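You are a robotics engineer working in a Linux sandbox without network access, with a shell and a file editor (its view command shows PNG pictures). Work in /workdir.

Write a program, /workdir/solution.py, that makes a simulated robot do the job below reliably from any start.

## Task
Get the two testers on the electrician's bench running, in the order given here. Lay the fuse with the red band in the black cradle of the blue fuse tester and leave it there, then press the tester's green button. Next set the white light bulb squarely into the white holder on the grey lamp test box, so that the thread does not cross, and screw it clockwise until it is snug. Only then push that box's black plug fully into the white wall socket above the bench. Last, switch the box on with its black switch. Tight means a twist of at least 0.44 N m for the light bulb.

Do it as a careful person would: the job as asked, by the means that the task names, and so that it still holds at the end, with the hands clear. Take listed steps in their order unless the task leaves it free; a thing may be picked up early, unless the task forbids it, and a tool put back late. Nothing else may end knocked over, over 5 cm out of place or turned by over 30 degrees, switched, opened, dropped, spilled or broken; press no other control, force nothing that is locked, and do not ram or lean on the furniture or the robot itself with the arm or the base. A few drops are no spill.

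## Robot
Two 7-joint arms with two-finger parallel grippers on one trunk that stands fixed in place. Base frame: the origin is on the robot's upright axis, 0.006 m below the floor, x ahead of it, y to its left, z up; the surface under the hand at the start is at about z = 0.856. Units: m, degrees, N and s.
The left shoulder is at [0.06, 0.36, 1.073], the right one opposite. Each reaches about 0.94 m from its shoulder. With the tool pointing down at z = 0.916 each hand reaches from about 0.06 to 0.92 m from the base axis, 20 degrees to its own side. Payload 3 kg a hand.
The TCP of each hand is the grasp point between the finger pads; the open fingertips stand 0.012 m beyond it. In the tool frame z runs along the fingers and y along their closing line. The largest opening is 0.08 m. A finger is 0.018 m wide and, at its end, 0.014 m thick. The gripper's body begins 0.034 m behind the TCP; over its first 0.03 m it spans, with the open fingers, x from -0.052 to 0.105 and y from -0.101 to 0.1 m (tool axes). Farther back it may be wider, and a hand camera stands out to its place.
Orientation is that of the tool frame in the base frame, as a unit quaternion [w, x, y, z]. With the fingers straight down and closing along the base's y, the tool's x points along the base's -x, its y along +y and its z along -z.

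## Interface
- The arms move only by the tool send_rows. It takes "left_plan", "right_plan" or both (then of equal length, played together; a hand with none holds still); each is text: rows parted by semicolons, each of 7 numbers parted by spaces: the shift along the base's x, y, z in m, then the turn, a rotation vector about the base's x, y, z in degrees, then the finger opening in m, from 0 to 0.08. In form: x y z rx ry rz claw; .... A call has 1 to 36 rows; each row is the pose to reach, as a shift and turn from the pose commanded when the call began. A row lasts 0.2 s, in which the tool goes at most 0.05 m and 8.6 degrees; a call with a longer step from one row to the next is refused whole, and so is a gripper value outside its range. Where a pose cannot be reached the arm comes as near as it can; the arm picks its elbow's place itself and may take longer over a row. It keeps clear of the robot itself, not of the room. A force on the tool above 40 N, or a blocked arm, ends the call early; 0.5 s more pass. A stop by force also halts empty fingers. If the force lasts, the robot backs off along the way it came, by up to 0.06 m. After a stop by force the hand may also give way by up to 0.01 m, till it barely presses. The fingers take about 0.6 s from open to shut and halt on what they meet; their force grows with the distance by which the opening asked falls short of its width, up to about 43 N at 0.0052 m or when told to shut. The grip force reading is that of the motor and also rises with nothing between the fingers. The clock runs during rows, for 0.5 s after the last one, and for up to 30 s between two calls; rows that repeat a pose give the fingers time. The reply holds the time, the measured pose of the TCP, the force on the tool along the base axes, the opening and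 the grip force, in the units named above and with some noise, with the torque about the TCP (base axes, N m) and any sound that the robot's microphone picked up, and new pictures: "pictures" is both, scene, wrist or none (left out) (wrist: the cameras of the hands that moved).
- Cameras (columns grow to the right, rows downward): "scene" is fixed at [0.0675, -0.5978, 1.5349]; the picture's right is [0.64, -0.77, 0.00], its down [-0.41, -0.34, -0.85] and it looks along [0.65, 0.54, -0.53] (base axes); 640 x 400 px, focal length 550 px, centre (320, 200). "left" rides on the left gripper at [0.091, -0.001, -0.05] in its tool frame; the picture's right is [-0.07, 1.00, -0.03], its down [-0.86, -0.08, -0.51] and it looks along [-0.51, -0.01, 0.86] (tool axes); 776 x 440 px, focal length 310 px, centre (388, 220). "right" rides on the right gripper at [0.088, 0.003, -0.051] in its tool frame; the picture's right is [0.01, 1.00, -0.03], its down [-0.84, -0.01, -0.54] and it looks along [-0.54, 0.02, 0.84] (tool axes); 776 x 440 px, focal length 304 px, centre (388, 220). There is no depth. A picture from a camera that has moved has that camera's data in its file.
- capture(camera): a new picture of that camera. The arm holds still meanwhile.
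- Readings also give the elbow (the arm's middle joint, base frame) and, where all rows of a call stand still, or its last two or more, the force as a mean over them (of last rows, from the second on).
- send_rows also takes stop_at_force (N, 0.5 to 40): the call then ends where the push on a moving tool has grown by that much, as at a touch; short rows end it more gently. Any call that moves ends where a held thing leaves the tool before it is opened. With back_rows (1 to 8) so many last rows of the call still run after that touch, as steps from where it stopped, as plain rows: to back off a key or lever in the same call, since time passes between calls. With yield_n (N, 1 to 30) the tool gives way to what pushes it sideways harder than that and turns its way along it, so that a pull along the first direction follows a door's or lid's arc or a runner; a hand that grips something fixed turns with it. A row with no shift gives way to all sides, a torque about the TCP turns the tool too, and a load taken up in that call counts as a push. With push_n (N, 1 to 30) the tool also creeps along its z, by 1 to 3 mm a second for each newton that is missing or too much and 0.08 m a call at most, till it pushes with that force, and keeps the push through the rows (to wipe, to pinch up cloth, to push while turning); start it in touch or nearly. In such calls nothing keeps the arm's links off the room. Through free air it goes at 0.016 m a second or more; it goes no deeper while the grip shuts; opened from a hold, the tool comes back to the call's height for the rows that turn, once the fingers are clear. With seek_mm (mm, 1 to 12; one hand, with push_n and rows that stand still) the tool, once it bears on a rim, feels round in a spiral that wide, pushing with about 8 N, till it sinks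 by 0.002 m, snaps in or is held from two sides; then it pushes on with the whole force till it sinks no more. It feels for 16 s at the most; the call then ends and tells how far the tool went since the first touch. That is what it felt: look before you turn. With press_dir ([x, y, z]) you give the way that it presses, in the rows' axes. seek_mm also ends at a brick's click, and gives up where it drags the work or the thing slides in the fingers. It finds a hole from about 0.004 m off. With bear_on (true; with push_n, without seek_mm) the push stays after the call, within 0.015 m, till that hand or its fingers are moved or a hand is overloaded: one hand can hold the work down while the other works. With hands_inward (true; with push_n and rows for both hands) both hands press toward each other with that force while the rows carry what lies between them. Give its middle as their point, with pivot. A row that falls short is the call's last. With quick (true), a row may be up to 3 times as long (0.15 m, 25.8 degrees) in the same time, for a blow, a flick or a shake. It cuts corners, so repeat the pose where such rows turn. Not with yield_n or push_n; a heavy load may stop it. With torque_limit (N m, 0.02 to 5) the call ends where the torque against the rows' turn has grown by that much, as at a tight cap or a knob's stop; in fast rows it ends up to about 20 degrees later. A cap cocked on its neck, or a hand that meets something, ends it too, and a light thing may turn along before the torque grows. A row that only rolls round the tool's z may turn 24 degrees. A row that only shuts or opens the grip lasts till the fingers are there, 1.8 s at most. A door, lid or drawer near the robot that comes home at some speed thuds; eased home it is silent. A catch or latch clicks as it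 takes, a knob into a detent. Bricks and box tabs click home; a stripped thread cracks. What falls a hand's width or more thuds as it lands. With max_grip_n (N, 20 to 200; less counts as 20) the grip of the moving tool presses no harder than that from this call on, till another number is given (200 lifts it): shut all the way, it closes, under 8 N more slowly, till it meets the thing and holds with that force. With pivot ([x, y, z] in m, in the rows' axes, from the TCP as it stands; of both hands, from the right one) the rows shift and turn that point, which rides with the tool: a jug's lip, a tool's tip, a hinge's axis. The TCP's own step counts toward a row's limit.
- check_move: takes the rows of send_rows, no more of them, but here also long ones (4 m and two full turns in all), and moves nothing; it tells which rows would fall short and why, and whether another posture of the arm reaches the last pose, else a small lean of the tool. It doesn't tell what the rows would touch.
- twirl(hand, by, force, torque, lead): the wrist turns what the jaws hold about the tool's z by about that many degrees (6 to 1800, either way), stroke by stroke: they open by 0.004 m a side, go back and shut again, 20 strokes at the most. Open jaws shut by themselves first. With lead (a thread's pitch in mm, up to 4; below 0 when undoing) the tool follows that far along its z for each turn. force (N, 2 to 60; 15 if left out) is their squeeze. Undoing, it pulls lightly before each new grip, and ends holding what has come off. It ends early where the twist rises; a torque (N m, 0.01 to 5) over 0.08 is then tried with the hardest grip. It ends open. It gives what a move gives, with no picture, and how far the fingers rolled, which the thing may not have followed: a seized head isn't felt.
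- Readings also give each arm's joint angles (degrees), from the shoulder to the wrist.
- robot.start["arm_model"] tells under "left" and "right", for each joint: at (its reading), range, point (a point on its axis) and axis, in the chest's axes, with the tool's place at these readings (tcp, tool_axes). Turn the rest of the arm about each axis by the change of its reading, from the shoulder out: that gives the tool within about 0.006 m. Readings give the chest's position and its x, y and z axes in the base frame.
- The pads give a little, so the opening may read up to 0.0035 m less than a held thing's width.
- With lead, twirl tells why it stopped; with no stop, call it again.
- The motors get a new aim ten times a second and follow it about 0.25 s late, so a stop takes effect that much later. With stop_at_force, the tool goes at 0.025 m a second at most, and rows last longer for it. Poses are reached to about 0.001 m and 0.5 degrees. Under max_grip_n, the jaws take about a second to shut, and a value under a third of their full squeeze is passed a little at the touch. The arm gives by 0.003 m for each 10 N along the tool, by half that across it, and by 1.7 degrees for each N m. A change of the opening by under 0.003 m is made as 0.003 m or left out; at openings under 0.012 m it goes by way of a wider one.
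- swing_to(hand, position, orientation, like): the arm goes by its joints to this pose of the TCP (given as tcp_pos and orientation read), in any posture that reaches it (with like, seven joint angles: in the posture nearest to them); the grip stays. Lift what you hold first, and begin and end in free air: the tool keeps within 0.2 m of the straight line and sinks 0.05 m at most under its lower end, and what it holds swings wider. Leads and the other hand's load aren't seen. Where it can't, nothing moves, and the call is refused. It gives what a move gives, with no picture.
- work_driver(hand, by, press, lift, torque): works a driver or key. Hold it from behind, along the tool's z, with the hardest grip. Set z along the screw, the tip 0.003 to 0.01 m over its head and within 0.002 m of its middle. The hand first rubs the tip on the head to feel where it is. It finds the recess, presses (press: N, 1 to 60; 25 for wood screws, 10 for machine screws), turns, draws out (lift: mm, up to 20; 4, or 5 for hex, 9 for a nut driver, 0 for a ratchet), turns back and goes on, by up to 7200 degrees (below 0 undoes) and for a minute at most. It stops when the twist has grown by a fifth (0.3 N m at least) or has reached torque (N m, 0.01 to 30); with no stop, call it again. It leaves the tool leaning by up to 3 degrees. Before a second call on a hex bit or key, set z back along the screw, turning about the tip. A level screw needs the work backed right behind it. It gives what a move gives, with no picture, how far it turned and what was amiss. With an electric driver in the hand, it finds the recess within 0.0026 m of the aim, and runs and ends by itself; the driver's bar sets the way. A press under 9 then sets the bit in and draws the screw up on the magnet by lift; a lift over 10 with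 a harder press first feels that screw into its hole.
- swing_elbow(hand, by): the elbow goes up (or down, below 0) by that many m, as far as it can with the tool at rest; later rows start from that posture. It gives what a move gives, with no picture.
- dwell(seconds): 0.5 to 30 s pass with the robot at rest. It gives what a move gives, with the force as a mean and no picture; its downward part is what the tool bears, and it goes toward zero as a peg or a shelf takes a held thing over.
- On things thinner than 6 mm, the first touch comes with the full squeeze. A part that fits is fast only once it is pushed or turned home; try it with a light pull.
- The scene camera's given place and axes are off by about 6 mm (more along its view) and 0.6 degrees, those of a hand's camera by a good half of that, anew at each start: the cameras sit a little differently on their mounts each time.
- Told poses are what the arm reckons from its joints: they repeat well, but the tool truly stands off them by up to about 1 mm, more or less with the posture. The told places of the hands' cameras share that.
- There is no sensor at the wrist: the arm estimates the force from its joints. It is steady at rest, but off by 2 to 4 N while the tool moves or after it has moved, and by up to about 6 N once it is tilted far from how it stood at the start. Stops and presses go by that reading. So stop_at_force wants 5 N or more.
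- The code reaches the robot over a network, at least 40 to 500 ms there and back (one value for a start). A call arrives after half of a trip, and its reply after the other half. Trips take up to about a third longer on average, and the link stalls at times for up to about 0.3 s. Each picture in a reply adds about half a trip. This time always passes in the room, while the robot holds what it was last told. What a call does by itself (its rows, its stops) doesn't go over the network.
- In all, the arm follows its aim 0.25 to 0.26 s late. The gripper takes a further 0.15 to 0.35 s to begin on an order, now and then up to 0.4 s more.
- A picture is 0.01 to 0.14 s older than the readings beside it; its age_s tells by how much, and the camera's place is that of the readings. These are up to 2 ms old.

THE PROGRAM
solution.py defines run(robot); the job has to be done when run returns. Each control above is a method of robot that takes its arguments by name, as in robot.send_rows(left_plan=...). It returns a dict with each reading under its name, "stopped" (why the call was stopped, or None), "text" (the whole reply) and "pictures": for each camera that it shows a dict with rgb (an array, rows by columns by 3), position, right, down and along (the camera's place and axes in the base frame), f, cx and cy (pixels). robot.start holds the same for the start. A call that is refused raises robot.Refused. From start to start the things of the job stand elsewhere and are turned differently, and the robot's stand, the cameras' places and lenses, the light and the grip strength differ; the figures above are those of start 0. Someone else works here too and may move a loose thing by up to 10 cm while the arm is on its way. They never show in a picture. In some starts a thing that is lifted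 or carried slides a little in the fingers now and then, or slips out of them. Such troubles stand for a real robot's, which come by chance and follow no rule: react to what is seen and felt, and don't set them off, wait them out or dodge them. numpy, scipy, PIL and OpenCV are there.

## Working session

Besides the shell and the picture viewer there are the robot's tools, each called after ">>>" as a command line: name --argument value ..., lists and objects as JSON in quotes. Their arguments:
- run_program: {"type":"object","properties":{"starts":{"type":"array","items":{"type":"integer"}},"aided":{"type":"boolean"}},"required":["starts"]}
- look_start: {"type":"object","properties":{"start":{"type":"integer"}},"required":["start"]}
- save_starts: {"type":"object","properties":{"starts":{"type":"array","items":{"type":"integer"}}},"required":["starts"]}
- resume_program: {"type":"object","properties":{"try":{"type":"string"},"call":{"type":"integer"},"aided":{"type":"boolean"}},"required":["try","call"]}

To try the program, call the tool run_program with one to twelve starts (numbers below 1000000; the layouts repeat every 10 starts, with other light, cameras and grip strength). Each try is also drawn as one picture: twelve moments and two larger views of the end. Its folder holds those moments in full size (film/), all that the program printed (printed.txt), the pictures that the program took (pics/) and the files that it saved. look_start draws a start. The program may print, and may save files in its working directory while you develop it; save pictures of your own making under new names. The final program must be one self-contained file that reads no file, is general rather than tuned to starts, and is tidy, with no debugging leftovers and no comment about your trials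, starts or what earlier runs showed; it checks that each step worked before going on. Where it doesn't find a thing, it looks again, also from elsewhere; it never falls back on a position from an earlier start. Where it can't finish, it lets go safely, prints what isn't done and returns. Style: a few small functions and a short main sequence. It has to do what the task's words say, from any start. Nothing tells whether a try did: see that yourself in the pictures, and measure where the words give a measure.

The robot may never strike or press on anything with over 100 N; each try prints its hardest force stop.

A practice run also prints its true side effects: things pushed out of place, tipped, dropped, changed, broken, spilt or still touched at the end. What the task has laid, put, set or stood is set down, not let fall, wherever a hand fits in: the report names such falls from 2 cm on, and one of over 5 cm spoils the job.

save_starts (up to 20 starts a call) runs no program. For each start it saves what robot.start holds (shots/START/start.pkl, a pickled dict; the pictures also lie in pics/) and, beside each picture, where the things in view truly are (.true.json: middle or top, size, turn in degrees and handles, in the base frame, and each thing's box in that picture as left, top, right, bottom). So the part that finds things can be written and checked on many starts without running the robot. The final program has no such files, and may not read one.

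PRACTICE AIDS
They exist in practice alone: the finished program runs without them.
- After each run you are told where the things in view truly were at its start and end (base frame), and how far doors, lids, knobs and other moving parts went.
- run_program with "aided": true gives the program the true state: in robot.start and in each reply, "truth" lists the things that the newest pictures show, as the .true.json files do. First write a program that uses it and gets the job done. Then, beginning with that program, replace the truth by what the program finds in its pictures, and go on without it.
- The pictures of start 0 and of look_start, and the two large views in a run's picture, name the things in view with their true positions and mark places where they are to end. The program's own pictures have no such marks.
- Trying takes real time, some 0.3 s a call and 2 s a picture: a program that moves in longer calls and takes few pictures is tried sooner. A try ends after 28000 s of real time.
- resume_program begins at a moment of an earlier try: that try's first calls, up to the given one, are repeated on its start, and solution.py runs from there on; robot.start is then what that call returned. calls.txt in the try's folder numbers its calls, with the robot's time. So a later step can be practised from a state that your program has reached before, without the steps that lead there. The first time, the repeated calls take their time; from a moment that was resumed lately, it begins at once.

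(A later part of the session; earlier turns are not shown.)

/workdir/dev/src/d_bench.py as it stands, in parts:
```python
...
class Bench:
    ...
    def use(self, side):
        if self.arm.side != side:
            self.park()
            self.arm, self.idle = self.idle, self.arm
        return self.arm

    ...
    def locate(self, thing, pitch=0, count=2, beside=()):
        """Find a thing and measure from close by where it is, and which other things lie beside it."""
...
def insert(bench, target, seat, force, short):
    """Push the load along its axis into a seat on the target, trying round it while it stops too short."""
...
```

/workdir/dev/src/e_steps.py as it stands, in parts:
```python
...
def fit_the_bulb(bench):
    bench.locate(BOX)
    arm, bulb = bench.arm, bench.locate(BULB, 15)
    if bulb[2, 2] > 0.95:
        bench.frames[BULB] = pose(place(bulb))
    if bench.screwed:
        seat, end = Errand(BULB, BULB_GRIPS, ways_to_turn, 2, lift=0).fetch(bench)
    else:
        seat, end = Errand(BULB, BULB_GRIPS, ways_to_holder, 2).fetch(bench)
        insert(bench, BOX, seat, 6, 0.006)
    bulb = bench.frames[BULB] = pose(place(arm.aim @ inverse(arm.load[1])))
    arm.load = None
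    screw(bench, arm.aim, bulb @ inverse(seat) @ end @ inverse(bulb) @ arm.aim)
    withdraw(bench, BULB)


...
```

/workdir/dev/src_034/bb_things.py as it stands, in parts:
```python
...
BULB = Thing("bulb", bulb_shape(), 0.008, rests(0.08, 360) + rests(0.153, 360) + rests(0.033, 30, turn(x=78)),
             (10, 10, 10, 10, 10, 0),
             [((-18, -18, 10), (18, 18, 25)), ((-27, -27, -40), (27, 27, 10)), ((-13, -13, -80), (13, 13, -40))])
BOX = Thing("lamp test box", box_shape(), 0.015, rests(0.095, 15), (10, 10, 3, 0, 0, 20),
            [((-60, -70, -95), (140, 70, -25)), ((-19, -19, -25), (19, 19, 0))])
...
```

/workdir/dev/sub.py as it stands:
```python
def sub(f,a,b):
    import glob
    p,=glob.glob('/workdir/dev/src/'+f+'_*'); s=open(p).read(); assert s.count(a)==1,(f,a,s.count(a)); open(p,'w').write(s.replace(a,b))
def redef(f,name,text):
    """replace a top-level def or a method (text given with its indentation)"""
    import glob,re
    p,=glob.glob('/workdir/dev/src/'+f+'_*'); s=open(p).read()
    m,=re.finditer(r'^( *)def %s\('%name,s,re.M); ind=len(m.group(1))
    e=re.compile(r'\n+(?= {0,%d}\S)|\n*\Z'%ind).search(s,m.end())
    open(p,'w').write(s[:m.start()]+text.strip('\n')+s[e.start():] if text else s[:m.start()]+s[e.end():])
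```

>>> run_program --starts '[3,6]' --aided true

```text
start 3: the program ran to its end; ended at 327 s after 190 calls; force stops 0; side effects: none; picture: runs/034_start3/film.png
truly, at the start (base frame, m): red fuse middle [0.545, -0.101, 0.864], turned -105.0 degrees; fuse cradle top [0.383, 0.004, 0.896], turned -95.0 degrees; fuse test button middle [0.464, -0.049, 0.9], slid to -0.0 (shut 0.0, open 0.004); lamp test box middle [0.656, -0.464, 0.902], turned -4.0 degrees; lamp test box plug middle [0.735, -0.589, 0.876], turned 113.0 degrees; lamp test box socket middle [0.774, -0.659, 1.025], turned -93.0 degrees; lamp test switch middle [0.7, -0.55, 0.884], turned to -0.0 degrees (shut 0.0, open 50.0); clips drawer middle [0.695, -0.454, 1.442], slid to 0.0253 (shut 0.0, open 0.128); glands drawer middle [0.701, -0.354, 1.442], slid to 0.0254 (shut 0.0, open 0.128); earths drawer middle [0.721, -0.455, 1.377], slid to 0.0 (shut 0.0, open 0.128); saddles drawer middle [0.721, -0.455, 1.312], slid to -0.0 (shut 0.0, open 0.128); studs drawer middle [0.726, -0.355, 1.377], slid to 0.0 (shut 0.0, open 0.128); crimps drawer middle [0.726, -0.355, 1.312], slid to 0.0 (shut 0.0, open 0.128); crimps packet middle [0.729, -0.355, 1.31], turned -93.0 degrees; markers drawer middle [0.721, -0.455, 1.247], slid to -0.0 (shut 0.0, open 0.128); pins drawer middle [0.707, -0.254, 1.377], slid to 0.0252 (shut 0.0, open 0.128)
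truly, at the end (base frame, m): red fuse middle [0.382, 0.002, 0.905], turned -90.0 degrees; fuse cradle top [0.384, 0.003, 0.896], turned -95.0 degrees; fuse test button middle [0.464, -0.049, 0.901], slid to -0.0 (shut 0.0, open 0.004); lamp test box middle [0.656, -0.464, 0.902], turned -4.0 degrees; lamp test box plug middle [0.735, -0.589, 0.876], turned 113.0 degrees; lamp test box socket middle [0.774, -0.659, 1.025], turned -93.0 degrees; lamp test switch middle [0.7, -0.55, 0.884], turned to -0.0 degrees (shut 0.0, open 50.0); markers drawer middle [0.721, -0.455, 1.247], slid to -0.0 (shut 0.0, open 0.128); saddles drawer middle [0.721, -0.455, 1.312], slid to -0.0 (shut 0.0, open 0.128); single back box middle [0.38, -0.367, 0.872], turned -88.0 degrees; lock rings drawer middle [0.726, -0.355, 1.247], slid to 0.0 (shut 0.0, open 0.128); single back box middle [0.288, -0.36, 0.872], turned -91.0 degrees; markers packet middle [0.734, -0.45, 1.245], turned -80.0 degrees; crimps drawer middle [0.726, -0.355, 1.312], slid to 0.0 (shut 0.0, open 0.128); crimps packet middle [0.729, -0.355, 1.31], turned -93.0 degrees; double socket plate middle [0.285, -0.529, 0.868], turned -92.0 degrees
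truly, parts that move: fuse test button slides from 0 (shut) to 4 (open) mm: -0 at the start, -0 to 3 on the way, -0 at the end; lamp test switch turns from 0 (shut) to 50 (open) degrees: -0 at the start, -0 to -0 on the way, -0 at the end; clips drawer slides from 0 (shut) to 128 (open) mm: 25.3 at the start, 25.3 to 25.3 on the way, 25.3 at the end; glands drawer slides from 0 (shut) to 128 (open) mm: 25.4 at the start, 25.4 to 25.4 on the way, 25.4 at the end; earths drawer slides from 0 (shut) to 128 (open) mm: 0 at the start, 0 to 0 on the way, 0 at the end; saddles drawer slides from 0 (shut) to 128 (open) mm: -0 at the start, -0 to -0 on the way, -0 at the end; studs drawer slides from 0 (shut) to 128 (open) mm: 0 at the start, 0 to 0 on the way, 0 at the end; crimps drawer slides from 0 (shut) to 128 (open) mm: 0 at the start, 0 to 0 on the way, 0 at the end
Not done, as the left hand finds no clear way: fit the bulb, plug in, switch on

start 6: the program ran to its end; ended at 835 s after 441 calls; force stops 0; side effects: none; picture: runs/034_start6/film.png
truly, at the start (base frame, m): red fuse middle [0.531, 0.064, 0.861], turned 69.0 degrees; fuse cradle top [0.406, 0.227, 0.894], turned -95.0 degrees; fuse test button middle [0.486, 0.174, 0.898], slid to -0.0 (shut 0.0, open 0.004); lamp test box middle [0.674, -0.305, 0.9], turned 0.0 degrees; lamp test box plug middle [0.707, -0.44, 0.874], turned -90.0 degrees; lamp test box socket middle [0.8, -0.43, 1.023], turned -92.0 degrees; lamp test switch middle [0.724, -0.387, 0.882], turned to -0.0 degrees (shut 0.0, open 50.0); pipe clip middle [0.665, -0.225, 1.439], turned 93.0 degrees; saddles drawer middle [0.717, -0.227, 1.31], slid to 0.0254 (shut 0.0, open 0.128); clips drawer middle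 [0.717, -0.227, 1.44], slid to 0.0251 (shut 0.0, open 0.128); earths drawer middle [0.742, -0.228, 1.375], slid to 0.0 (shut 0.0, open 0.128); pins packet middle [0.732, -0.028, 1.373], turned -96.0 degrees; markers drawer middle [0.742, -0.228, 1.245], slid to -0.0 (shut 0.0, open 0.128); spares drawer middle [0.749, -0.028, 1.31], slid to -0.0 (shut 0.0, open 0.128); ties packet middle [0.732, -0.028, 1.438], turned -96.0 degrees; pins drawer middle [0.749, -0.028, 1.375], slid to 0.0 (shut 0.0, open 0.128)
truly, at the end (base frame, m): red fuse middle [0.405, 0.231, 0.903], turned 83.0 degrees; fuse cradle top [0.406, 0.227, 0.894], turned -95.0 degrees; fuse test button middle [0.487, 0.174, 0.898], slid to -0.0 (shut 0.0, open 0.004); lamp test box middle [0.674, -0.305, 0.9], turned 0.0 degrees; lamp test box plug middle [0.707, -0.44, 0.874], turned -90.0 degrees; lamp test box socket middle [0.8, -0.43, 1.023], turned -92.0 degrees; lamp test switch middle [0.724, -0.387, 0.882], turned to -0.0 degrees (shut 0.0, open 50.0); voltage pen middle [0.415, 0.452, 0.862], turned -82.0 degrees; double socket plate middle [0.309, -0.312, 0.866], turned -91.0 degrees; double socket plate middle [0.409, -0.316, 0.866], turned -90.0 degrees; cable connector middle [0.332, -0.548, 0.863], turned -2.0 degrees; double socket plate middle [0.31, -0.311, 0.857], turned -94.0 degrees; links packet middle [0.717, 0.273, 1.308], turned -96.0 degrees; light bulb middle [0.634, -0.304, 0.978], turned 140.0 degrees; cable connector middle [0.373, -0.552, 0.863], turned -61.0 degrees; double socket plate middle [0.407, -0.314, 0.857], turned -94.0 degrees
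truly, parts that move: fuse test button slides from 0 (shut) to 4 (open) mm: -0 at the start, -0 to 3 on the way, -0 at the end; lamp test switch turns from 0 (shut) to 50 (open) degrees: -0 at the start, -0 to -0 on the way, -0 at the end; saddles drawer slides from 0 (shut) to 128 (open) mm: 25.4 at the start, 25.4 to 25.4 on the way, 25.4 at the end; clips drawer slides from 0 (shut) to 128 (open) mm: 25.1 at the start, 25.1 to 25.1 on the way, 25.1 at the end; earths drawer slides from 0 (shut) to 128 (open) mm: 0 at the start, 0 to 0 on the way, 0 at the end; markers drawer slides from 0 (shut) to 128 (open) mm: -0 at the start, -0 to -0 on the way, -0 at the end; spares drawer slides from 0 (shut) to 128 (open) mm: -0 at the start, -0 to -0 on the way, -0 at the end; pins drawer slides from 0 (shut) to 128 (open) mm: 0 at the start, 0 to 0 on the way, 0 at the end
Not done, as the plug is nowhere to be seen: plug in, switch on
```

```bash
cd /workdir && cat dev/lg; A='## fit_the_bulb' dev/lg 034_start3 | head -40; echo ------; A='## plug_in' dev/lg 034_start6 | head -60
```

```text
#!/bin/bash
# usage: [A=from-pattern] dev/lg RUNPREFIX [grep pattern]
for d in /workdir/runs/$1*; do echo "=== ${d##*/}"; sed -n "/${A:-.}/,\$p" $d/log.txt | grep -E "${2:-^[^.]}" | sed 's/ q \[[^]]*\]//; s/send_rows //; s/  */ /g; s/lamp test //; s/stopped in row.*//; s/stop_at_//; s/head //g; s/ lean /\//g; s/ xz /\//g; s/\[ /[/g; s/ \]/]/g' | cut -c1-${W:-150}; done
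=== 034_start3
## fit_the_bulb call 89 cpu 32
#20 [97] fit box sup 0.82 ev 214 err [-1. 1.1 -1.4] yaw -4 tilt 0.0 (true -4 0)
#21 [115] fit bulb sup 0.64 ev 102 err [0. 1. -0.3] yaw 180 tilt 1.2 (true -3 0)
#! FAILED the left hand finds no clear way
## fit_the_bulb call 115 cpu 35
#22 [124] fit box sup 0.79 ev 202 err [-0.8 0.6 -1.6] yaw -4 tilt 0.0 (true -4 0)
#23 [132] fit bulb sup 0.68 ev 116 err [0.3 1.3 -0.4] yaw 90 tilt 0.9 (true -3 0)
#! FAILED the left hand finds no clear way
## fit_the_bulb call 132 cpu 38
#24 [139] fit box sup 0.81 ev 212 err [-1.1 1.1 -1.4] yaw -4 tilt 0.0 (true -4 0)
#25 [149] fit bulb sup 0.68 ev 118 err [-0.1 1.1 -0.3] yaw -90 tilt 0.7 (true -3 0)
#! FAILED the left hand finds no clear way
## fit_the_bulb call 149 cpu 43
#26 [157] fit box sup 0.80 ev 209 err [-1.1 0.9 -1.5] yaw -4 tilt 0.0 (true -4 0)
#27 [169] fit bulb sup 0.66 ev 111 err [0.1 1.4 -0.6] yaw 0 tilt 0.9 (true -3 0)
#! FAILED the left hand finds no clear way
## fit_the_bulb call 169 cpu 47
#28 [176] fit box sup 0.80 ev 209 err [-0.9 0.9 -1.5] yaw -4 tilt 0.0 (true -4 0)
#29 [185] fit bulb sup 0.65 ev 107 err [0.1 1.2 -0.4] yaw -90 tilt 1.3 (true -3 0)
#! FAILED the left hand finds no clear way
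cpu 50 pictures 47
------
=== 034_start6
## plug_in call 167 cpu 36
#25 [179] fit plug sup 0.21 ev -28 err [-7. -106.4 3.] yaw -147 tilt 10.1 (true -90 1)
#26 [186] fit plug sup 0.57 ev 54 err [-205.9 611.7 -5.9] yaw -100 tilt 27.7 (true -90 1)
#27 [195] fit plug sup 0.38 ev 13 err [-211.9 610. 4.3] yaw 92 tilt 32.9 (true -90 1)
#28 [201] fit plug sup 0.50 ev 34 err [-207.7 616.8 2.] yaw -164 tilt 62.0 (true -90 1)
#29 [213] fit plug sup 0.38 ev 10 err [-298.1 656.5 0.5] yaw -14 tilt 39.5 (true -90 1)
#! FAILED the plug is nowhere to be seen
## plug_in call 213 cpu 53
#30 [220] fit plug sup 0.47 ev 36 err [83. 201.4 -1.6] yaw 106 tilt 49.1 (true -90 1)
#31 [229] fit plug sup 0.32 ev -5 err [61.4 248.4 -0.7] yaw 29 tilt 19.0 (true -90 1)
#32 [238] fit plug sup 0.55 ev 51 err [-206.1 611.2 -5.8] yaw -99 tilt 27.1 (true -90 1)
#33 [247] fit plug sup 0.38 ev 15 err [-209.6 612.3 1.6] yaw -102 tilt 32.3 (true -90 1)
#34 [253] fit plug sup 0.47 ev 25 err [-300.4 650.3 7.1] yaw -99 tilt 78.7 (true -90 1)
#35 [268] fit plug sup 0.34 ev 2 err [-191.1 699.5 -5.3] yaw -84 tilt 49.2 (true -90 1)
#! FAILED the plug is nowhere to be seen
## plug_in call 268 cpu 74
#36 [279] fit plug sup 0.44 ev 29 err [90.8 192.4 -10.8] yaw 113 tilt 43.7 (true -90 1)
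#37 [285] fit plug sup 0.56 ev 53 err [-206.3 611.4 -5.6] yaw -101 tilt 27.6 (true -90 1)
#38 [294] fit plug sup 0.36 ev 7 err [-205.8 610.8 -4.4] yaw -97 tilt 28.2 (true -90 1)
#39 [300] fit plug sup 0.49 ev 34 err [-208.7 618.7 2.9] yaw 19 tilt 57.5 (true -90 1)
#40 [312] fit plug sup 0.38 ev 10 err [-297.1 657.5 -1.3] yaw 168 tilt 40.7 (true -90 1)
#41 [319] fit plug sup 0.45 ev 26 err [97.1 202. -15.4] yaw -100 tilt 24.7 (true -90 1)
#42 [325] fit plug sup 0.56 ev 52 err [-206.7 611.3 -4.9] yaw -101 tilt 27.9 (true -90 1)
#43 [334] fit plug sup 0.35 ev 5 err [-209.3 612.6 1.3] yaw -103 tilt 31.8 (true -90 1)
#! FAILED the plug is nowhere to be seen
## plug_in call 334 cpu 100
#44 [340] fit plug sup 0.49 ev 32 err [-207.4 617.8 3.8] yaw 12 tilt 63.4 (true -90 1)
#45 [352] fit plug sup 0.38 ev 10 err [-297.3 657.7 -1.2] yaw 168 tilt 40.7 (true -90 1)
#46 [359] fit plug sup 0.49 ev 32 err [89.6 200.7 -10.5] yaw -156 tilt 25.6 (true -90 1)
#47 [370] fit plug sup 0.34 ev -0 err [95.1 204.9 -10.2] yaw 83 tilt 29.4 (true -90 1)
#48 [380] fit plug sup 0.57 ev 54 err [-207.8 611.9 -3.7] yaw -102 tilt 28.1 (true -90 1)
#49 [389] fit plug sup 0.38 ev 17 err [-205.4 612.2 -3.7] yaw 168 tilt 11.3 (true -90 1)
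#! FAILED the plug is nowhere to be seen
## plug_in call 389 cpu 119
#50 [395] fit plug sup 0.49 ev 32 err [-207.7 617.9 3.5] yaw -165 tilt 62.6 (true -90 1)
#51 [407] fit plug sup 0.40 ev 13 err [-297.1 658.2 -1.1] yaw 167 tilt 40.4 (true -90 1)
#52 [414] fit plug sup 0.45 ev 30 err [83.4 201. -4.1] yaw 103 tilt 46.9 (true -90 1)
#53 [424] fit plug sup 0.43 ev 24 err [111.6 57.2 159.1] yaw 105 tilt 89.4 (true -90 1)
#54 [431] fit plug sup 0.57 ev 54 err [-206.5 610.8 -5.5] yaw -100 tilt 27.5 (true -90 1)
#55 [440] fit plug sup 0.36 ev 9 err [-209.7 612.1 1.8] yaw -102 tilt 33.0 (true -90 1)
#! FAILED the plug is nowhere to be seen
cpu 138 pictures 109
```

```bash
cd /workdir && cat dev/src/b_vision.py; cat dev/dbg.py dev/dbg2.py
```

```text
# ---------------------------------------------------------------- vision

LIGHT, RED, BLUE = np.eye(3)
FINGER_TIP = lattice((-0.009, 0, -0.012), (0.009, 0.014, 0.012))
FINGER_ROOT = lattice((-0.01, 0.008, -0.04), (0.01, 0.026, -0.02))


def fingers(opening, shape):
    one = shape + (0, opening / 2, 0)
    return [one, one * (1, -1, 1)]


def blur(picture, width):
    return cv2.GaussianBlur(picture, (0, 0), width)


class View:
    """A picture as three tints: brightness, red against green, and blue against yellow."""

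    def __init__(self, picture, camera):
        self.camera, self.focal = camera, picture["f"]
        self.centre = np.array([picture["cx"], picture["cy"]]) - 0.5
        red, green, blue = np.moveaxis(picture["rgb"] / np.median(picture["rgb"][::4, ::4], axis=(0, 1)), 2, 0)
        light = (red + green + blue) / 3
        colours = np.dstack([red - green, blue - (red + green) / 2]) / (light[..., None] + 0.15)
        self.tints = np.float32(np.dstack([blur(2 * np.sqrt(light), 0.6), blur(colours, 1)]))

    def project(self, points):
        local = apply(inverse(self.camera), points)
        return self.centre + self.focal * local[..., :2] / np.maximum(local[..., 2:], 0.01)

    def sample(self, pixels):
        """The tints at an n x m array of pixels; NaN where nothing is seen."""
        if pixels.size == 0:
            return np.zeros((*pixels.shape[:2], 3))
        return cv2.remap(self.tints, np.float32(pixels), None, cv2.INTER_LINEAR, borderValue=(np.nan,) * 3)

    def glows(self, middle):
        """Whether the glass round a place is bright and without any shading."""
        light = self.sample(self.project(middle + lathe([(0.014, -0.005), (0.014, 0.012)]))[None])[0] @ LIGHT
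        light = light[np.isfinite(light)]
        return len(light) > 20 and light.mean() > 2.3 and light.std() < 0.01 * light.mean()

    def hide(self, points):
        cv2.fillConvexPoly(self.tints, cv2.convexHull(np.int32(self.project(points))), (np.nan,) * 3)


def part(points, tint, spacing=0.002, bare=lambda normal: True):
    """Samples along the edges of a convex part that stands out from its surround by the tint.

    A sample holds its place, the edge's direction, the normals of the faces on either side
    (zero for a face that isn't bare), the tint and a weight.
    """
    hull, samples = ConvexHull(points), []
    normals = np.array([normal * bare(normal) for normal in hull.equations[:, :3]])
    for face, corner in product(np.flatnonzero(normals.any(1)), range(3)):
        inner, start, end = points[np.roll(hull.simplices[face], -corner)]
        normal, beyond = normals[face], normals[hull.neighbors[face, corner]]
        if normal @ beyond < 0.9999:
            along = (end - start) * np.sign(np.cross(end - start, normal) @ (start - inner))
            count = int(length(along) / spacing) + 1
            samples += [np.r_[start + (end - start) * (n + 0.5) / count, along, normal, beyond, tint,
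                              length(along) / spacing / count] for n in range(count)]
    return np.array(samples)


class Match(namedtuple("Match", "evidence support frame")):
    """A fitted frame, with the sum and the share of its outline that lies on edges; true if convincing."""

    def __bool__(self):
        return bool(self.support > 0.45 and self.evidence > 12)


def best_of(matches):
    return max(matches, key=lambda match: match.evidence)


class Shape:
    """A thing's looks: its parts, and the convex body that hides those behind it (if plain, also those before it)."""

    def __init__(self, body, main, *parts, plain=False):
        self.planes = ConvexHull(body).equations + (0, 0, 0, 0.0005)
        self.main, self.samples, self.plain = main, np.vstack([main, *parts]), plain

    def outline(self, eye, samples):
        """Those samples that show on an outline from a place, and the directions out of it."""
        sight = eye - samples[:, :3]
        front, beyond = (np.einsum("ij,ij->i", samples[:, n:n + 3], sight) > 0 for n in (6, 9))
        samples = samples[front & ~beyond]
        start, end = (points @ self.planes[:, :3].T + self.planes[:, 3] for points in (samples[:, :3], eye))
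        crossing = start / (start - end + 1e-12)
        enters = np.where(start > end, crossing, -1 if self.plain else 0).max(1)
        samples = samples[enters >= np.where(start > end, 1, crossing).min(1)]
        outward = np.cross(samples[:, :3] - eye, samples[:, 3:6])
        return samples, outward / length(outward)[:, None]

    def edges(self, frame, view, reach):
        """Look for edges up to reach pixels beside the outline.

        Gives for each sample: how its outline moves with the six freedoms of the frame,
        the edge's offset, the edge's strength (0 to 1) and the sample's weight.
        """
        camera = inverse(frame) @ view.camera
        samples, outward = self.outline(place(camera), self.samples)
        points, rays = samples[:, :3], samples[:, :3] - place(camera)
        outward /= length(outward @ camera[:3, :2])[:, None]
        motion = outward * (view.focal / (rays @ camera[:3, 2]))[:, None]
        steps = np.arange(-reach - 1.5, reach + 1.6, 0.5)
        pixels = view.project(apply(frame, points))[:, None] + steps[:, None] * (outward @ camera[:3, :2])[:, None]
        profiles = np.sum(view.sample(pixels) * samples[:, None, 12:15], 2)
        seen = np.isfinite(profiles[:, np.abs(steps) <= 2]).all(1)
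        drops = profiles[seen, :-4] - profiles[seen, 4:]
        before, drop, after, steps = drops[:, :-2], drops[:, 1:-1], drops[:, 2:], steps[3:-3]
        peaks = np.where((drop > before) & (drop >= after), np.maximum(drop, 0), 0)
        offsets = steps + np.where(peaks > 0, (after - before) / (8 * drop - 4 * before - 4 * after + 1e-6), 0)
        best = np.arange(len(drop)), np.argmax(np.tanh(peaks / 2) / (1 + (steps / reach) ** 2), 1)
        return np.c_[motion, np.cross(points, motion)][seen], offsets[best], np.minimum(peaks[best], 1), samples[seen, 15]

    def fit(self, frame, views, slack, widest=8, axes=np.eye(3)):
        """Move the frame till the outline lies on edges; slack (mm, degrees) is its freedom along the axes."""
        modes, moved = np.kron(np.eye(2), axes) * np.r_[np.divide(slack[:3], 1000), np.radians(slack[3:])], np.zeros(6)
        for reach in np.geomspace(max(widest, 8), 2, 7).round():
            motion, offsets, strengths, weights = map(
                np.concatenate, zip(*(self.edges(frame, view, reach) for view in views)))
            motion, step = motion @ modes, np.zeros(6)
            for scale in (reach, reach / 2, reach / 3):
                trust = weights * strengths / (1 + ((offsets - motion @ step) / scale) ** 2) ** 2 / 2
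                step = np.linalg.solve((motion.T * trust) @ motion + np.eye(6), (motion.T * trust) @ offsets - moved)
            moved, step = moved + step, modes @ step
            frame = frame @ shift(*step[:3]) @ turn(*np.degrees(step[3:]))
        agreement = weights @ (strengths / (1 + offsets ** 4))
        return Match(agreement - 0.35 * weights.sum(), agreement / (weights.sum() + 10), frame)


@dataclass(eq=False)
class Thing:
    name: str
    shape: Shape
    grain: float  # the step of a search for it
    rests: list  # the heights and turns in which it may lie
    slack: tuple  # how far it may be off such a rest, in mm and degrees
    bulk: list  # the corners of blocks that enclose it, in mm

    def surface(self):
        return balls(np.vstack([lattice(*MM * np.array(corners), 0.03) for corners in self.bulk]))

    def contrast(self, frame, view, offsets):
        """How well the main part stands out from its surround, with the frame shifted by each offset."""
        samples, outward = self.shape.outline(place(inverse(frame) @ view.camera), self.shape.main)
        if len(samples) == 0:
            return np.zeros(len(offsets))
        spread = np.searchsorted(np.cumsum(samples[:, 15]), np.linspace(0, 0.95, 20) * samples[:, 15].sum())
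        inside, outside = (view.sample(view.project(offsets[:, None] + apply(frame, probes[spread])))
                           for probes in (samples[:, :3] + way * self.grain * outward for way in (-1, 1)))
        steps = np.tanh((inside - outside) @ samples[0, 12:15] / 2)
        return np.where(np.isfinite(steps), steps, 0.3).mean(1)

    def guesses(self, views, ground, low, high):
        """The likeliest frames within a rectangle on the ground frame."""
        offsets = lattice((-0.06, -0.06, 0), (0.06, 0.06, 0), self.grain)
        for height, turned in self.rests:
            frames = [ground @ pose(middle) @ turned for middle in lattice((*low, height), (*high, height), 0.115)]
            scores = np.array([sum(self.contrast(frame, view, offsets) for view in views) for frame in frames])
            for tile in np.argsort(-scores.max(1))[:2 + len(frames) // 20]:
                yield pose(offsets[scores[tile].argmax()]) @ frames[tile]

    def fit(self, views, guesses):
        """The best match that one of the guessed frames leads to, whichever way round."""
        matches = []
        for frame in guesses:
            scale = max(view.focal / length(place(frame - view.camera)) for view in views)
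            matches.append(self.shape.fit(frame, views, self.slack, 1.5 * self.grain * scale))
        frames = [match.frame for match in sorted(matches, key=lambda match: -match.evidence)[:4]]
        frames += [frames[0] @ turn(z=yaw) for yaw in (90, 180, 270)]
        return best_of(self.shape.fit(frame, views, self.slack) for frame in frames)

    def fit_in_hand(self, view, tool, grip):
        """The match between the fingers: as it was gripped, unless it clearly has slid or pivoted since."""
        def likelihood(match):
            slide, pivot = difference(tool, match.frame @ grip)
            return match.support + match.evidence / 200 - 10 * length(slide) - length(pivot) / 130

        fit = partial(self.shape.fit, views=[view], axes=grip[:3, :3])
        changes = product(lattice((-0.007, 0, -0.007), (0.007, 0, 0.007), 0.007), range(-28, 29, 14))
        stayed = fit(tool @ inverse(grip), slack=(1, 0.5, 1, 0.3, 0.5, 0.3))
        moved = max((fit(tool @ pose(slide) @ turn(y=pivot) @ inverse(grip), slack=(4, 1.5, 4, 3, 5, 3), widest=20)
                     for slide, pivot in changes), key=likelihood)
        return moved if likelihood(moved) > likelihood(stayed) + 0.12 else stayed



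# ---- debug hooks (development only)
import pickle, builtins, time
np.set_printoptions(precision=4,suppress=True,linewidth=200)
LOG=[]; TRUTH={}
def log(*a):
    with open('log.txt','a') as f: builtins.print(*a,file=f)
class Spy:
    def __init__(s,robot):
        s.r=robot; s.start=robot.start; s.Refused=robot.Refused; s.n=0; s.last=robot.start; s.tag=''
        s.truth(robot.start)
        if 'arm_model' not in s.start: s.start['arm_model']=pickle.load(open('/workdir/shots/0/start.pkl','rb'))['arm_model']
        for c,p in robot.start.get('pictures',{}).items(): s.keep(c,p)
    def truth(s,r):
        for t in r.get('truth') or []: TRUTH[t['name']]=t
    def keep(s,c,p):
        e=dict(p); e.update(side=c,tag=f'{s.n} {s.tag}',truth=dict(TRUTH),reply={k:v for k,v in s.last.items() if k not in('pictures','truth','text')}); LOG.append(e)
    def __getattr__(s,name):
        def call(**kw):
            s.n+=1
            try: r=getattr(s.r,name)(**kw)
            except s.Refused as e: log(s.n,name,'REFUSED',e,kw if name!='send_rows' else ''); raise
            s.truth(r)
            if 't' in r: s.last=r
            for c,p in r.get('pictures',{}).items(): s.keep(c,p); log(f'.{s.n} picture {len(LOG)-1}')
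            if 't' in r:
                side=kw.get('hand') or ('left' if 'left_plan' in kw else 'right')
                q=np.array(r[side+'_joint angles'])
                lim={k:v for k,v in kw.items() if k not in('left_plan','right_plan','hand','position','orientation','like')}
                log(('!' if r['stopped'] or r.get('heard') else '.')+str(s.n),name,side[0],'t',r['t'],r[side+'_tcp_pos'],'F',r[side+'_contact_force'],'M',r[side+'_moment'],'w',r[side+'_gripper_width'],'q',q.round().astype(int).tolist(),
                    'dq %.1f'%np.abs(q-kw['like']).max() if 'like' in kw else '',lim or '',r.get('heard',''),(r['stopped'] or '')[:130])
            return r
        return call
_run=run
def run(robot):
    global SPY
    SPY=Spy(robot); t=time.process_time()
    try: _run(SPY)
    finally:
        pickle.dump(LOG,open('log.pkl','wb')); log('cpu',round(time.process_time()-t),'pictures',len(LOG))

# ---- more debug hooks: errors against the truth
def _true(name):
    T=TRUTH
    try:
        if name.endswith(' fuse'): t=T[name]; return np.array(t['centre']),t
        if name=='fuse tester': t=T['fuse cradle']; return apply(pose(t['top'])@turn(z=t['yaw']+90),(.085,-.046,.008)),t
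        if name=='bulb': t=T['light bulb']; return np.array(t['centre']),t
        if name=='lamp test box': t=T['lamp test box']; return apply(pose(t['centre'])@turn(z=t['yaw']),(-.04,0,.0475)),t
        if name=='plug': t=T['lamp test box plug']; return np.array(t['centre']),t
        if name=='wall socket': t=T['lamp test box socket']; return apply(pose(t['centre'])@turn(z=t['yaw']+90),(-.011,0,0)),t
    except KeyError: pass
    return None,None
def _err(thing,F):
    p,t=_true(thing.name); c=apply(F,{'bulb':(0,0,-.0265),'plug':(0,0,-.0095)}.get(thing.name,(0,0,0)))
    s='yaw %.0f tilt %.1f'%(heading(F[:,0]),angle(F[:3,2],(0,0,1)))
    return f'{c.round(3)} {s}' if p is None else f'err {((c-p)*1000).round(1)} {s} (true {t["yaw"]:.0f} {t.get("tilt")})'
FITS=[]; _last=[None]
def _wrap(owner,name,after=None,before=None):
    f=owner[name] if isinstance(owner,dict) else getattr(owner,name)
    def g(*a,**k):
        if before: before(*a,**k)
        r=f(*a,**k)
        if after: after(r,*a,**k)
        return r
    g.__name__=f.__name__; g.__doc__=f.__doc__
    if isinstance(owner,dict): owner[name]=g
    else: setattr(owner,name,g)
_G=globals()
def _m(): m=_last[0]; return 'sup %.2f ev %.0f'%(m.support,m.evidence)
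def _note(kind,thing,F,n=1):
    FITS.append((kind,thing.name,F,[(len(LOG)-n+i,_cams[len(LOG)-n+i]) for i in range(n)])); log(f'#{len(FITS)-1} [{SPY.n}]',kind,thing.name,_m(),_err(thing,F))
_cams={}
def _tool(T): return 'head %.0f lean %.0f xz %.1f'%(heading(T[:,2]) if T[2,2]>-.999 else heading(-T[:,0]),angle(T[:3,2],(0,0,-1)),T[2,0])
_wrap(Arm,'picture',lambda v,a:_cams.__setitem__(len(LOG)-1,v.camera))
_wrap(Shape,'fit',lambda r,*a,**k:_last.__setitem__(0,r))
_wrap(_G,'best_of',lambda r,*a:_last.__setitem__(0,r))
_wrap(Arm,'calibrate',lambda r,a:log('# calib',a.side,_m(),(place(a.mount_error)*1000).round(1)))
_wrap(Thing,'fit',lambda r,t,v,g:_note('fit',t,r.frame,len(v)))
_confirm=Bench.confirm
def _c(b,t,v):
    try: return _confirm(b,t,v)
    finally: _note('confirm',t,_last[0].frame)
Bench.confirm=_c
_grip=[None]
def _held(r,arm):
    t,grip=arm.load[0],_grip[0]; _last[0]=r[0]
    _note('held',t,_last[0].frame); mv,sp=difference(inverse(grip),inverse(arm.tool)@_last[0].frame); log('#    slide',(mv*1000).round(1),sp.round(1),'w',arm.width)
_wrap(_G,'check_load',_held,lambda arm:_grip.__setitem__(0,arm.load[1]))
_wrap(_G,'twist',lambda r,*a:log('# twisted %.0f'%r))
def _glow(r,v,m):
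    l=v.sample(v.project(m+lathe([(0.014,-0.005),(0.014,0.012)]))[None])[0]@LIGHT; l=l[np.isfinite(l)]; log('# glows',r,len(l),'%.2f %.3f'%(l.mean(),l.std()/l.mean()))
_wrap(View,'glows',_glow)
def _chosen(r,arm,options,blocks,*a,**k):
    o=r[0]
    if len(o.poses)>1 and 'patience' not in k: log('# chose','cost %.1f'%o.cost,_tool(o.poses[1]),'->',_tool(o.poses[-1]),'gap %.0f'%(1000*hand_clearance(line([o.poses[0],*o.poses]),o.opening,blocks)),'open %.3f'%o.opening)
_wrap(Arm,'choose',_chosen)
for _n in ('find_the_bench','lay_the_fuse','press_the_button','fit_the_bulb','make_room_at_the_box','set_down','plug_in','switch_on'):
    if _n in _G: _wrap(_G,_n,before=lambda *a,_n=_n,**k:(log('##',_n,'call',SPY.n,'cpu %.0f'%time.process_time()),setattr(SPY,'tag',_n)))
STEPS=[_G[s.__name__] for s in STEPS]
_quiet=[0]
_wrap(Bench,'allows',lambda r,*a:(_quiet.__setitem__(0,0),log('. allows',r)),lambda *a:_quiet.__setitem__(0,1))
_wrap(Failed,'__init__',before=lambda s,*a:_quiet[0] or log('#! FAILED',*a))
_run2=run
def run(robot):
    try: _run2(robot)
    finally: pickle.dump(FITS,open('fits.pkl','wb'))
```

```bash
cd /workdir && cat > /tmp/e1.py <<'EOF'
import sys; sys.path.insert(0,'/workdir/dev')
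from sub import *
sub('e','''    bench.locate(BOX)
    arm, bulb = bench.arm, bench.locate(BULB, 15)
''','''    arm = bench.use("right")
    bench.locate(BOX)
    bulb = bench.locate(BULB, 15)
''')
EOF
python3 /tmp/e1.py; dev/mk
```

```text
(no output)
```

>>> run_program --starts '[3,6]' --aided true

```text
start 3: the program ran to its end; ended at 995 s after 524 calls; force stops 2, the hardest at 128 N; side effects: none; picture: runs/035_start3/film.png
truly, at the start (base frame, m): red fuse middle [0.545, -0.101, 0.864], turned -105.0 degrees; fuse cradle top [0.383, 0.004, 0.896], turned -95.0 degrees; fuse test button middle [0.464, -0.049, 0.9], slid to -0.0 (shut 0.0, open 0.004); lamp test box middle [0.656, -0.464, 0.902], turned -4.0 degrees; lamp test box plug middle [0.735, -0.589, 0.876], turned 113.0 degrees; lamp test box socket middle [0.774, -0.659, 1.025], turned -93.0 degrees; lamp test switch middle [0.7, -0.55, 0.884], turned to -0.0 degrees (shut 0.0, open 50.0); clips drawer middle [0.695, -0.454, 1.442], slid to 0.0253 (shut 0.0, open 0.128); glands drawer middle [0.701, -0.354, 1.442], slid to 0.0254 (shut 0.0, open 0.128); earths drawer middle [0.721, -0.455, 1.377], slid to 0.0 (shut 0.0, open 0.128); saddles drawer middle [0.721, -0.455, 1.312], slid to -0.0 (shut 0.0, open 0.128); studs drawer middle [0.726, -0.355, 1.377], slid to 0.0 (shut 0.0, open 0.128); crimps drawer middle [0.726, -0.355, 1.312], slid to 0.0 (shut 0.0, open 0.128); crimps packet middle [0.729, -0.355, 1.31], turned -93.0 degrees; markers drawer middle [0.721, -0.455, 1.247], slid to -0.0 (shut 0.0, open 0.128); pins drawer middle [0.707, -0.254, 1.377], slid to 0.0252 (shut 0.0, open 0.128)
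truly, at the end (base frame, m): red fuse middle [0.385, 0.003, 0.905], turned -96.0 degrees; fuse cradle top [0.384, 0.004, 0.896], turned -95.0 degrees; fuse test button middle [0.464, -0.049, 0.901], slid to -0.0 (shut 0.0, open 0.004); lamp test box middle [0.63, -0.468, 0.902], turned -16.0 degrees; lamp test box plug middle [0.76, -0.658, 1.025], turned -94.0 degrees; lamp test box socket middle [0.774, -0.659, 1.025], turned -93.0 degrees; lamp test switch middle [0.657, -0.561, 0.896], turned to 49.9 degrees (shut 0.0, open 50.0); light bulb middle [0.592, -0.457, 0.981], turned 46.0 degrees; markers drawer middle [0.721, -0.455, 1.247], slid to -0.0 (shut 0.0, open 0.128); saddles drawer middle [0.721, -0.455, 1.312], slid to -0.0 (shut 0.0, open 0.128); single back box middle [0.38, -0.367, 0.872], turned -88.0 degrees; single back box middle [0.288, -0.36, 0.872], turned -91.0 degrees; lock rings drawer middle [0.726, -0.355, 1.247], slid to 0.0 (shut 0.0, open 0.128); markers packet middle [0.734, -0.45, 1.245], turned -80.0 degrees; crimps drawer middle [0.726, -0.355, 1.312], slid to 0.0 (shut 0.0, open 0.128); crimps packet middle [0.729, -0.355, 1.31], turned -93.0 degrees
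truly, parts that move: fuse test button slides from 0 (shut) to 4 (open) mm: -0 at the start, -0 to 3.1 on the way, -0 at the end; lamp test switch turns from 0 (shut) to 50 (open) degrees: -0 at the start, -0 to 50 on the way, 49.9 at the end; clips drawer slides from 0 (shut) to 128 (open) mm: 25.3 at the start, 25.3 to 25.3 on the way, 25.3 at the end; glands drawer slides from 0 (shut) to 128 (open) mm: 25.4 at the start, 25.4 to 25.4 on the way, 25.4 at the end; earths drawer slides from 0 (shut) to 128 (open) mm: 0 at the start, 0 to 0 on the way, 0 at the end; saddles drawer slides from 0 (shut) to 128 (open) mm: -0 at the start, -0 to -0 on the way, -0 at the end; studs drawer slides from 0 (shut) to 128 (open) mm: 0 at the start, 0 to 0 on the way, 0 at the end; crimps drawer slides from 0 (shut) to 128 (open) mm: 0 at the start, 0 to 0 on the way, 0 at the end

start 6: the program ran to its end; ended at 697 s after 346 calls; force stops 1, the hardest at 61 N; side effects: none; picture: runs/035_start6/film.png
truly, at the start (base frame, m): red fuse middle [0.531, 0.064, 0.861], turned 69.0 degrees; fuse cradle top [0.406, 0.227, 0.894], turned -95.0 degrees; fuse test button middle [0.486, 0.174, 0.898], slid to -0.0 (shut 0.0, open 0.004); lamp test box middle [0.674, -0.305, 0.9], turned 0.0 degrees; lamp test box plug middle [0.707, -0.44, 0.874], turned -90.0 degrees; lamp test box socket middle [0.8, -0.43, 1.023], turned -92.0 degrees; lamp test switch middle [0.724, -0.387, 0.882], turned to -0.0 degrees (shut 0.0, open 50.0); pipe clip middle [0.665, -0.225, 1.439], turned 93.0 degrees; saddles drawer middle [0.717, -0.227, 1.31], slid to 0.0254 (shut 0.0, open 0.128); clips drawer middle [0.717, -0.227, 1.44], slid to 0.0251 (shut 0.0, open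 0.128); earths drawer middle [0.742, -0.228, 1.375], slid to 0.0 (shut 0.0, open 0.128); pins packet middle [0.732, -0.028, 1.373], turned -96.0 degrees; markers drawer middle [0.742, -0.228, 1.245], slid to -0.0 (shut 0.0, open 0.128); spares drawer middle [0.749, -0.028, 1.31], slid to -0.0 (shut 0.0, open 0.128); ties packet middle [0.732, -0.028, 1.438], turned -96.0 degrees; pins drawer middle [0.749, -0.028, 1.375], slid to 0.0 (shut 0.0, open 0.128)
truly, at the end (base frame, m): red fuse middle [0.406, 0.231, 0.903], turned 84.0 degrees; fuse cradle top [0.406, 0.227, 0.894], turned -95.0 degrees; fuse test button middle [0.487, 0.174, 0.898], slid to -0.0 (shut 0.0, open 0.004); lamp test box middle [0.649, -0.319, 0.9], turned -17.0 degrees; lamp test box plug middle [0.682, -0.496, 0.873], turned -151.0 degrees; lamp test box socket middle [0.8, -0.43, 1.023], turned -92.0 degrees; lamp test switch middle [0.672, -0.412, 0.882], turned to -0.0 degrees (shut 0.0, open 50.0); light bulb middle [0.611, -0.307, 0.978], turned 78.0 degrees; double socket plate middle [0.309, -0.312, 0.866], turned -91.0 degrees; double socket plate middle [0.409, -0.316, 0.866], turned -90.0 degrees; cable connector middle [0.332, -0.548, 0.863], turned -2.0 degrees; links packet middle [0.717, 0.273, 1.308], turned -96.0 degrees; double socket plate middle [0.31, -0.311, 0.857], turned -94.0 degrees; cable connector middle [0.373, -0.552, 0.863], turned -61.0 degrees; double socket plate middle [0.407, -0.314, 0.857], turned -94.0 degrees; connectors bin middle [0.371, -0.595, 0.888], turned -92.0 degrees
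truly, parts that move: fuse test button slides from 0 (shut) to 4 (open) mm: -0 at the start, -0 to 3.2 on the way, -0 at the end; lamp test switch turns from 0 (shut) to 50 (open) degrees: -0 at the start, -0 to -0 on the way, -0 at the end; saddles drawer slides from 0 (shut) to 128 (open) mm: 25.4 at the start, 25.4 to 25.4 on the way, 25.4 at the end; clips drawer slides from 0 (shut) to 128 (open) mm: 25.1 at the start, 25.1 to 25.1 on the way, 25.1 at the end; earths drawer slides from 0 (shut) to 128 (open) mm: 0 at the start, 0 to 0 on the way, 0 at the end; markers drawer slides from 0 (shut) to 128 (open) mm: -0 at the start, -0 to -0 on the way, -0 at the end; spares drawer slides from 0 (shut) to 128 (open) mm: -0 at the start, -0 to -0 on the way, -0 at the end; pins drawer slides from 0 (shut) to 128 (open) mm: 0 at the start, 0 to 0 on the way, 0 at the end
Not done, as the right hand finds no clear way: plug in, switch on
```

```bash
cd /workdir && A='## plug_in' W=170 dev/lg 035_start3 | grep -v "slide\|confirm wall" | head -90
```

```text
=== 035_start3
## plug_in call 200 cpu 57
#30 [210] fit plug sup 0.74 ev 155 err [0.3 -0.6 0.5] yaw 113 tilt 13.6 (true 113 13)
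# chose cost 4.6 33/34/-0.5 -> -5/70/0.9 gap 5 open 0.050
#31 [222] confirm plug sup 0.75 ev 55 err [0.8 0.2 -0.4] yaw 113 tilt 13.5 (true 113 13)
#32 [226] held plug sup 0.76 ev 31 err [-3.2 -0.7 -0.5] yaw 106 tilt 18.1 (true 106 19)
# chose cost 1.2 33/34/-0.5 -> -11/75/1.0 gap 25 open 0.046
!228 swing_to r t 437.9 [0.6977, -0.6677, 0.9055] F [0.7, 0.0, -1.2] M [0.21, -0.04, -0.1] w 0.036 dq 3.5 click 
#33 [246] held plug sup 0.55 ev 17 err [-0.8 0.7 1.5] yaw -95 tilt 90.2 (true -96 89)
!248 r t 460.4 [0.7222, -0.6533, 1.0333] F [-3.3, 1.2, -3.3] M [0.68, -0.27, -0.41] w 0.0357 {'force': 36} 
#35 [250] held plug sup 0.57 ev 19 err [-2. 2. 2.2] yaw -96 tilt 81.9 (true -98 82)
!252 r t 466.3 [0.7232, -0.6579, 1.0331] F [-3.3, 1.5, -0.8] M [0.52, -0.1, -0.69] w 0.0354 {'force': 36} 
#37 [254] held plug sup 0.63 ev 22 err [-2. 2. 2.2] yaw -96 tilt 86.9 (true -98 84)
!256 r t 472.2 [0.7275, -0.6578, 1.0365] F [-1.8, 1.7, -2.3] M [0.6, -0.1, -0.79] w 0.0357 {'force': 36} 
#39 [258] held plug sup 0.68 ev 17 err [-0.5 1. 3.] yaw -94 tilt 83.2 (true -95 75)
#41 [262] held plug sup 0.64 ev 15 err [-1.5 0.7 3.8] yaw -93 tilt 83.9 (true -94 76)
#43 [266] held plug sup 0.58 ev 12 err [-1.6 0.7 4.1] yaw -93 tilt 83.8 (true -93 76)
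!268 r t 484.0 [0.7277, -0.6578, 1.0372] F [-4.8, 1.1, -1.3] M [0.63, -0.15, -0.47] w 0.0357 {'force': 36} 
#45 [270] held plug sup 0.60 ev 13 err [-1.3 0.9 3.6] yaw -93 tilt 84.2 (true -93 76)
#! FAILED the plug does not go into the wall socket
#47 [293] held plug sup 0.68 ev 15 err [-4.1 -0.7 -0.4] yaw 108 tilt 37.9 (true 108 44)
#! FAILED the right hand finds no clear way
## set_down call 293 cpu 66
!294 r t 513.8 [0.7196, -0.5959, 0.8921] F [0.7, -1.3, 0.2] M [0.2, 0.27, -0.21] w 0.0354 {'force': 6} 
## plug_in call 296 cpu 66
#48 [309] fit plug sup 0.60 ev 99 err [-0.5 0.8 0.1] yaw 113 tilt 91.1 (true 112 90)
#49 [321] fit plug sup 0.72 ev 162 err [-0.7 -0.1 0.1] yaw 111 tilt 90.7 (true 112 90)
#! FAILED the right hand finds no clear way
#50 [332] fit plug sup 0.71 ev 158 err [-1.3 -0. 0.6] yaw 112 tilt 91.0 (true 112 90)
# chose cost 4.3 27/41/0.7 -> 27/41/0.7 gap 19 open 0.050
#51 [339] confirm plug sup 0.59 ev 19 err [-1.3 -0.4 -1.4] yaw 112 tilt 91.0 (true 112 90)
#52 [343] held plug sup 0.76 ev 24 err [-4.3 -1.6 1.7] yaw 112 tilt 76.5 (true 112 90)
# chose cost 3.1 28/41/0.7 -> 25/55/0.8 gap 16 open 0.046
## set_down call 346 cpu 108
#53 [368] fit plug sup 0.74 ev 158 err [-1.3 -0.7 0.5] yaw 101 tilt 89.9 (true 101 90)
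# chose cost 4.3 18/40/0.6 -> 18/40/0.6 gap 21 open 0.050
#54 [374] confirm plug sup 0.58 ev 18 err [-1.7 -0.5 -1.3] yaw 101 tilt 89.9 (true 101 90)
#55 [378] held plug sup 0.75 ev 24 err [-4.6 -0.8 0.5] yaw 101 tilt 75.3 (true 101 90)
# chose cost 3.1 18/40/0.6 -> 15/55/0.8 gap 19 open 0.046
## set_down call 381 cpu 182
#56 [396] fit plug sup 0.69 ev 153 err [-0.9 0.2 0.5] yaw 118 tilt 90.7 (true 118 90)
# chose cost 2.0 34/61/0.9 -> -122/30/-0.5 gap 8 open 0.050
#57 [404] confirm plug sup 0.68 ev 36 err [-1.2 0.1 -0.8] yaw 118 tilt 90.5 (true 118 90)
#58 [408] held plug sup 0.77 ev 34 err [-2.8 0.1 -2.9] yaw 118 tilt 84.7 (true 118 90)
# chose cost 0.1 34/61/0.9 -> -122/24/-0.4 gap 16 open 0.046
## set_down call 416 cpu 281
!417 r t 805.1 [0.6509, -0.7199, 0.892] F [0.7, -1.2, -0.5] M [0.3, 0.07, -0.48] w 0.036 {'force': 6} 
#59 [431] fit plug sup 0.73 ev 176 err [-1.1 -0.4 1.] yaw 122 tilt 45.8 (true 122 45)
# chose cost 1.1 32/46/0.7 -> -5/90/-1.0 gap 19 open 0.050
#60 [437] confirm plug sup 0.64 ev 47 err [-1.1 -0.5 -0.4] yaw 122 tilt 45.9 (true 122 45)
#61 [441] held plug sup 0.55 ev 23 err [-0.7 -0.9 0.5] yaw 122 tilt 45.9 (true 122 45)
# chose cost 1.1 32/46/0.7 -> -5/90/-1.0 gap 29 open 0.046
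#62 [457] held plug sup 0.56 ev 24 err [-2. 0.1 -0.1] yaw -95 tilt 90.0 (true -95 91)
!459 r t 876.5 [0.7459, -0.657, 1.0256] F [-5.0, 1.7, -1.3] M [0.38, -0.05, -0.6] w 0.036 {'force': 36} snap 
#64 [480] fit plug sup 0.70 ev 159 err [-0.9 -0.4 0.2] yaw -95 tilt 89.3 (true -94 90)
## switch_on call 480 cpu 290
# glows False 48 2.60 0.185
# glows False 48 2.63 0.185
#65 [503] fit box sup 0.56 ev 96 err [-1.1 -0.8 1.3] yaw -17 tilt 0.0 (true -17 0)
# chose cost 0.1 73/45/0.7 -> 73/9/0.2 gap 7 open 0.030
# glows True 48 3.00 0.001
cpu 294 pictures 90
```

```bash
cd /workdir && A='## plug_in' W=170 dev/lg 035_start6 | head -50
```

```text
=== 035_start6
## plug_in call 170 cpu 37
#25 [183] fit plug sup 0.64 ev 128 err [-0.6 -0.2 -0.9] yaw -91 tilt 2.5 (true -90 1)
#! FAILED the right hand finds no clear way
#26 [199] fit plug sup 0.68 ev 145 err [-0.2 -0.3 -1.] yaw -90 tilt 3.2 (true -90 1)
# chose cost 4.8 49/17/0.3 -> 12/103/0.6 gap 3 open 0.068
#27 [208] confirm plug sup 0.62 ev 45 err [-1. 0.4 -1.4] yaw -90 tilt 3.1 (true -90 1)
#28 [212] held plug sup 0.70 ev 29 err [-0.1 -0.6 -1.2] yaw -90 tilt 3.1 (true -91 1)
# slide [0.1 -0.4 -0.6] [0.1 -0.1 -0.] w 0.0536
# chose cost 0.3 49/17/0.3 -> 12/103/0.6 gap 5 open 0.064
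!223 swing_to r t 447.0 [0.7387, -0.4262, 1.0223] F [2.6, 0.2, -3.2] M [0.36, -0.34, 0.22] w 0.0536 dq 5.5 stopped (right hand): the force on the tool passed its limit at
#! FAILED the right arm was stopped on its way
#29 [235] held plug sup 0.49 ev 13 err [-0.7 -0.5 -1.9] yaw -90 tilt 3.0 (true -90 1)
# slide [0.4 -0.1 0.2] [0. -0. -0.] w 0.0536
# chose cost 0.1 50/17/0.3 -> 49/17/0.3 gap 12 open 0.064
## set_down call 237 cpu 59
!238 r t 466.7 [0.7068, -0.4409, 0.8989] F [1.1, -0.2, 1.4] M [0.24, 0.24, 0.25] w 0.0536 {'force': 6} 
## plug_in call 240 cpu 59
#30 [252] fit plug sup 0.68 ev 131 err [-0.2 -0. -0.5] yaw -152 tilt 63.0 (true -151 62)
#31 [263] fit plug sup 0.70 ev 139 err [-0.5 -0. -0.6] yaw -152 tilt 62.6 (true -151 62)
#! FAILED the right hand finds no clear way
#32 [272] fit plug sup 0.65 ev 138 err [0.1 0.2 -1.3] yaw -152 tilt 62.3 (true -151 62)
#! FAILED the right hand finds no clear way
## plug_in call 272 cpu 79
#33 [288] fit plug sup 0.72 ev 145 err [-0.4 0.3 -0.7] yaw -153 tilt 63.4 (true -151 62)
#! FAILED the right hand finds no clear way
#34 [297] fit plug sup 0.64 ev 132 err [0.1 0.2 -0.8] yaw -152 tilt 63.2 (true -151 62)
#! FAILED the right hand finds no clear way
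## plug_in call 297 cpu 95
#35 [310] fit plug sup 0.69 ev 134 err [-0.6 0.2 -0.5] yaw -153 tilt 63.2 (true -151 62)
#! FAILED the right hand finds no clear way
#36 [320] fit plug sup 0.70 ev 154 err [0.4 0.1 -1.3] yaw -151 tilt 62.8 (true -151 62)
#! FAILED the right hand finds no clear way
## plug_in call 320 cpu 112
#37 [335] fit plug sup 0.69 ev 138 err [-0.3 0.2 -0.8] yaw -152 tilt 62.5 (true -151 62)
#! FAILED the right hand finds no clear way
#38 [344] fit plug sup 0.69 ev 152 err [0.1 0.2 -0.9] yaw -152 tilt 62.9 (true -151 62)
#! FAILED the right hand finds no clear way
cpu 128 pictures 68
```

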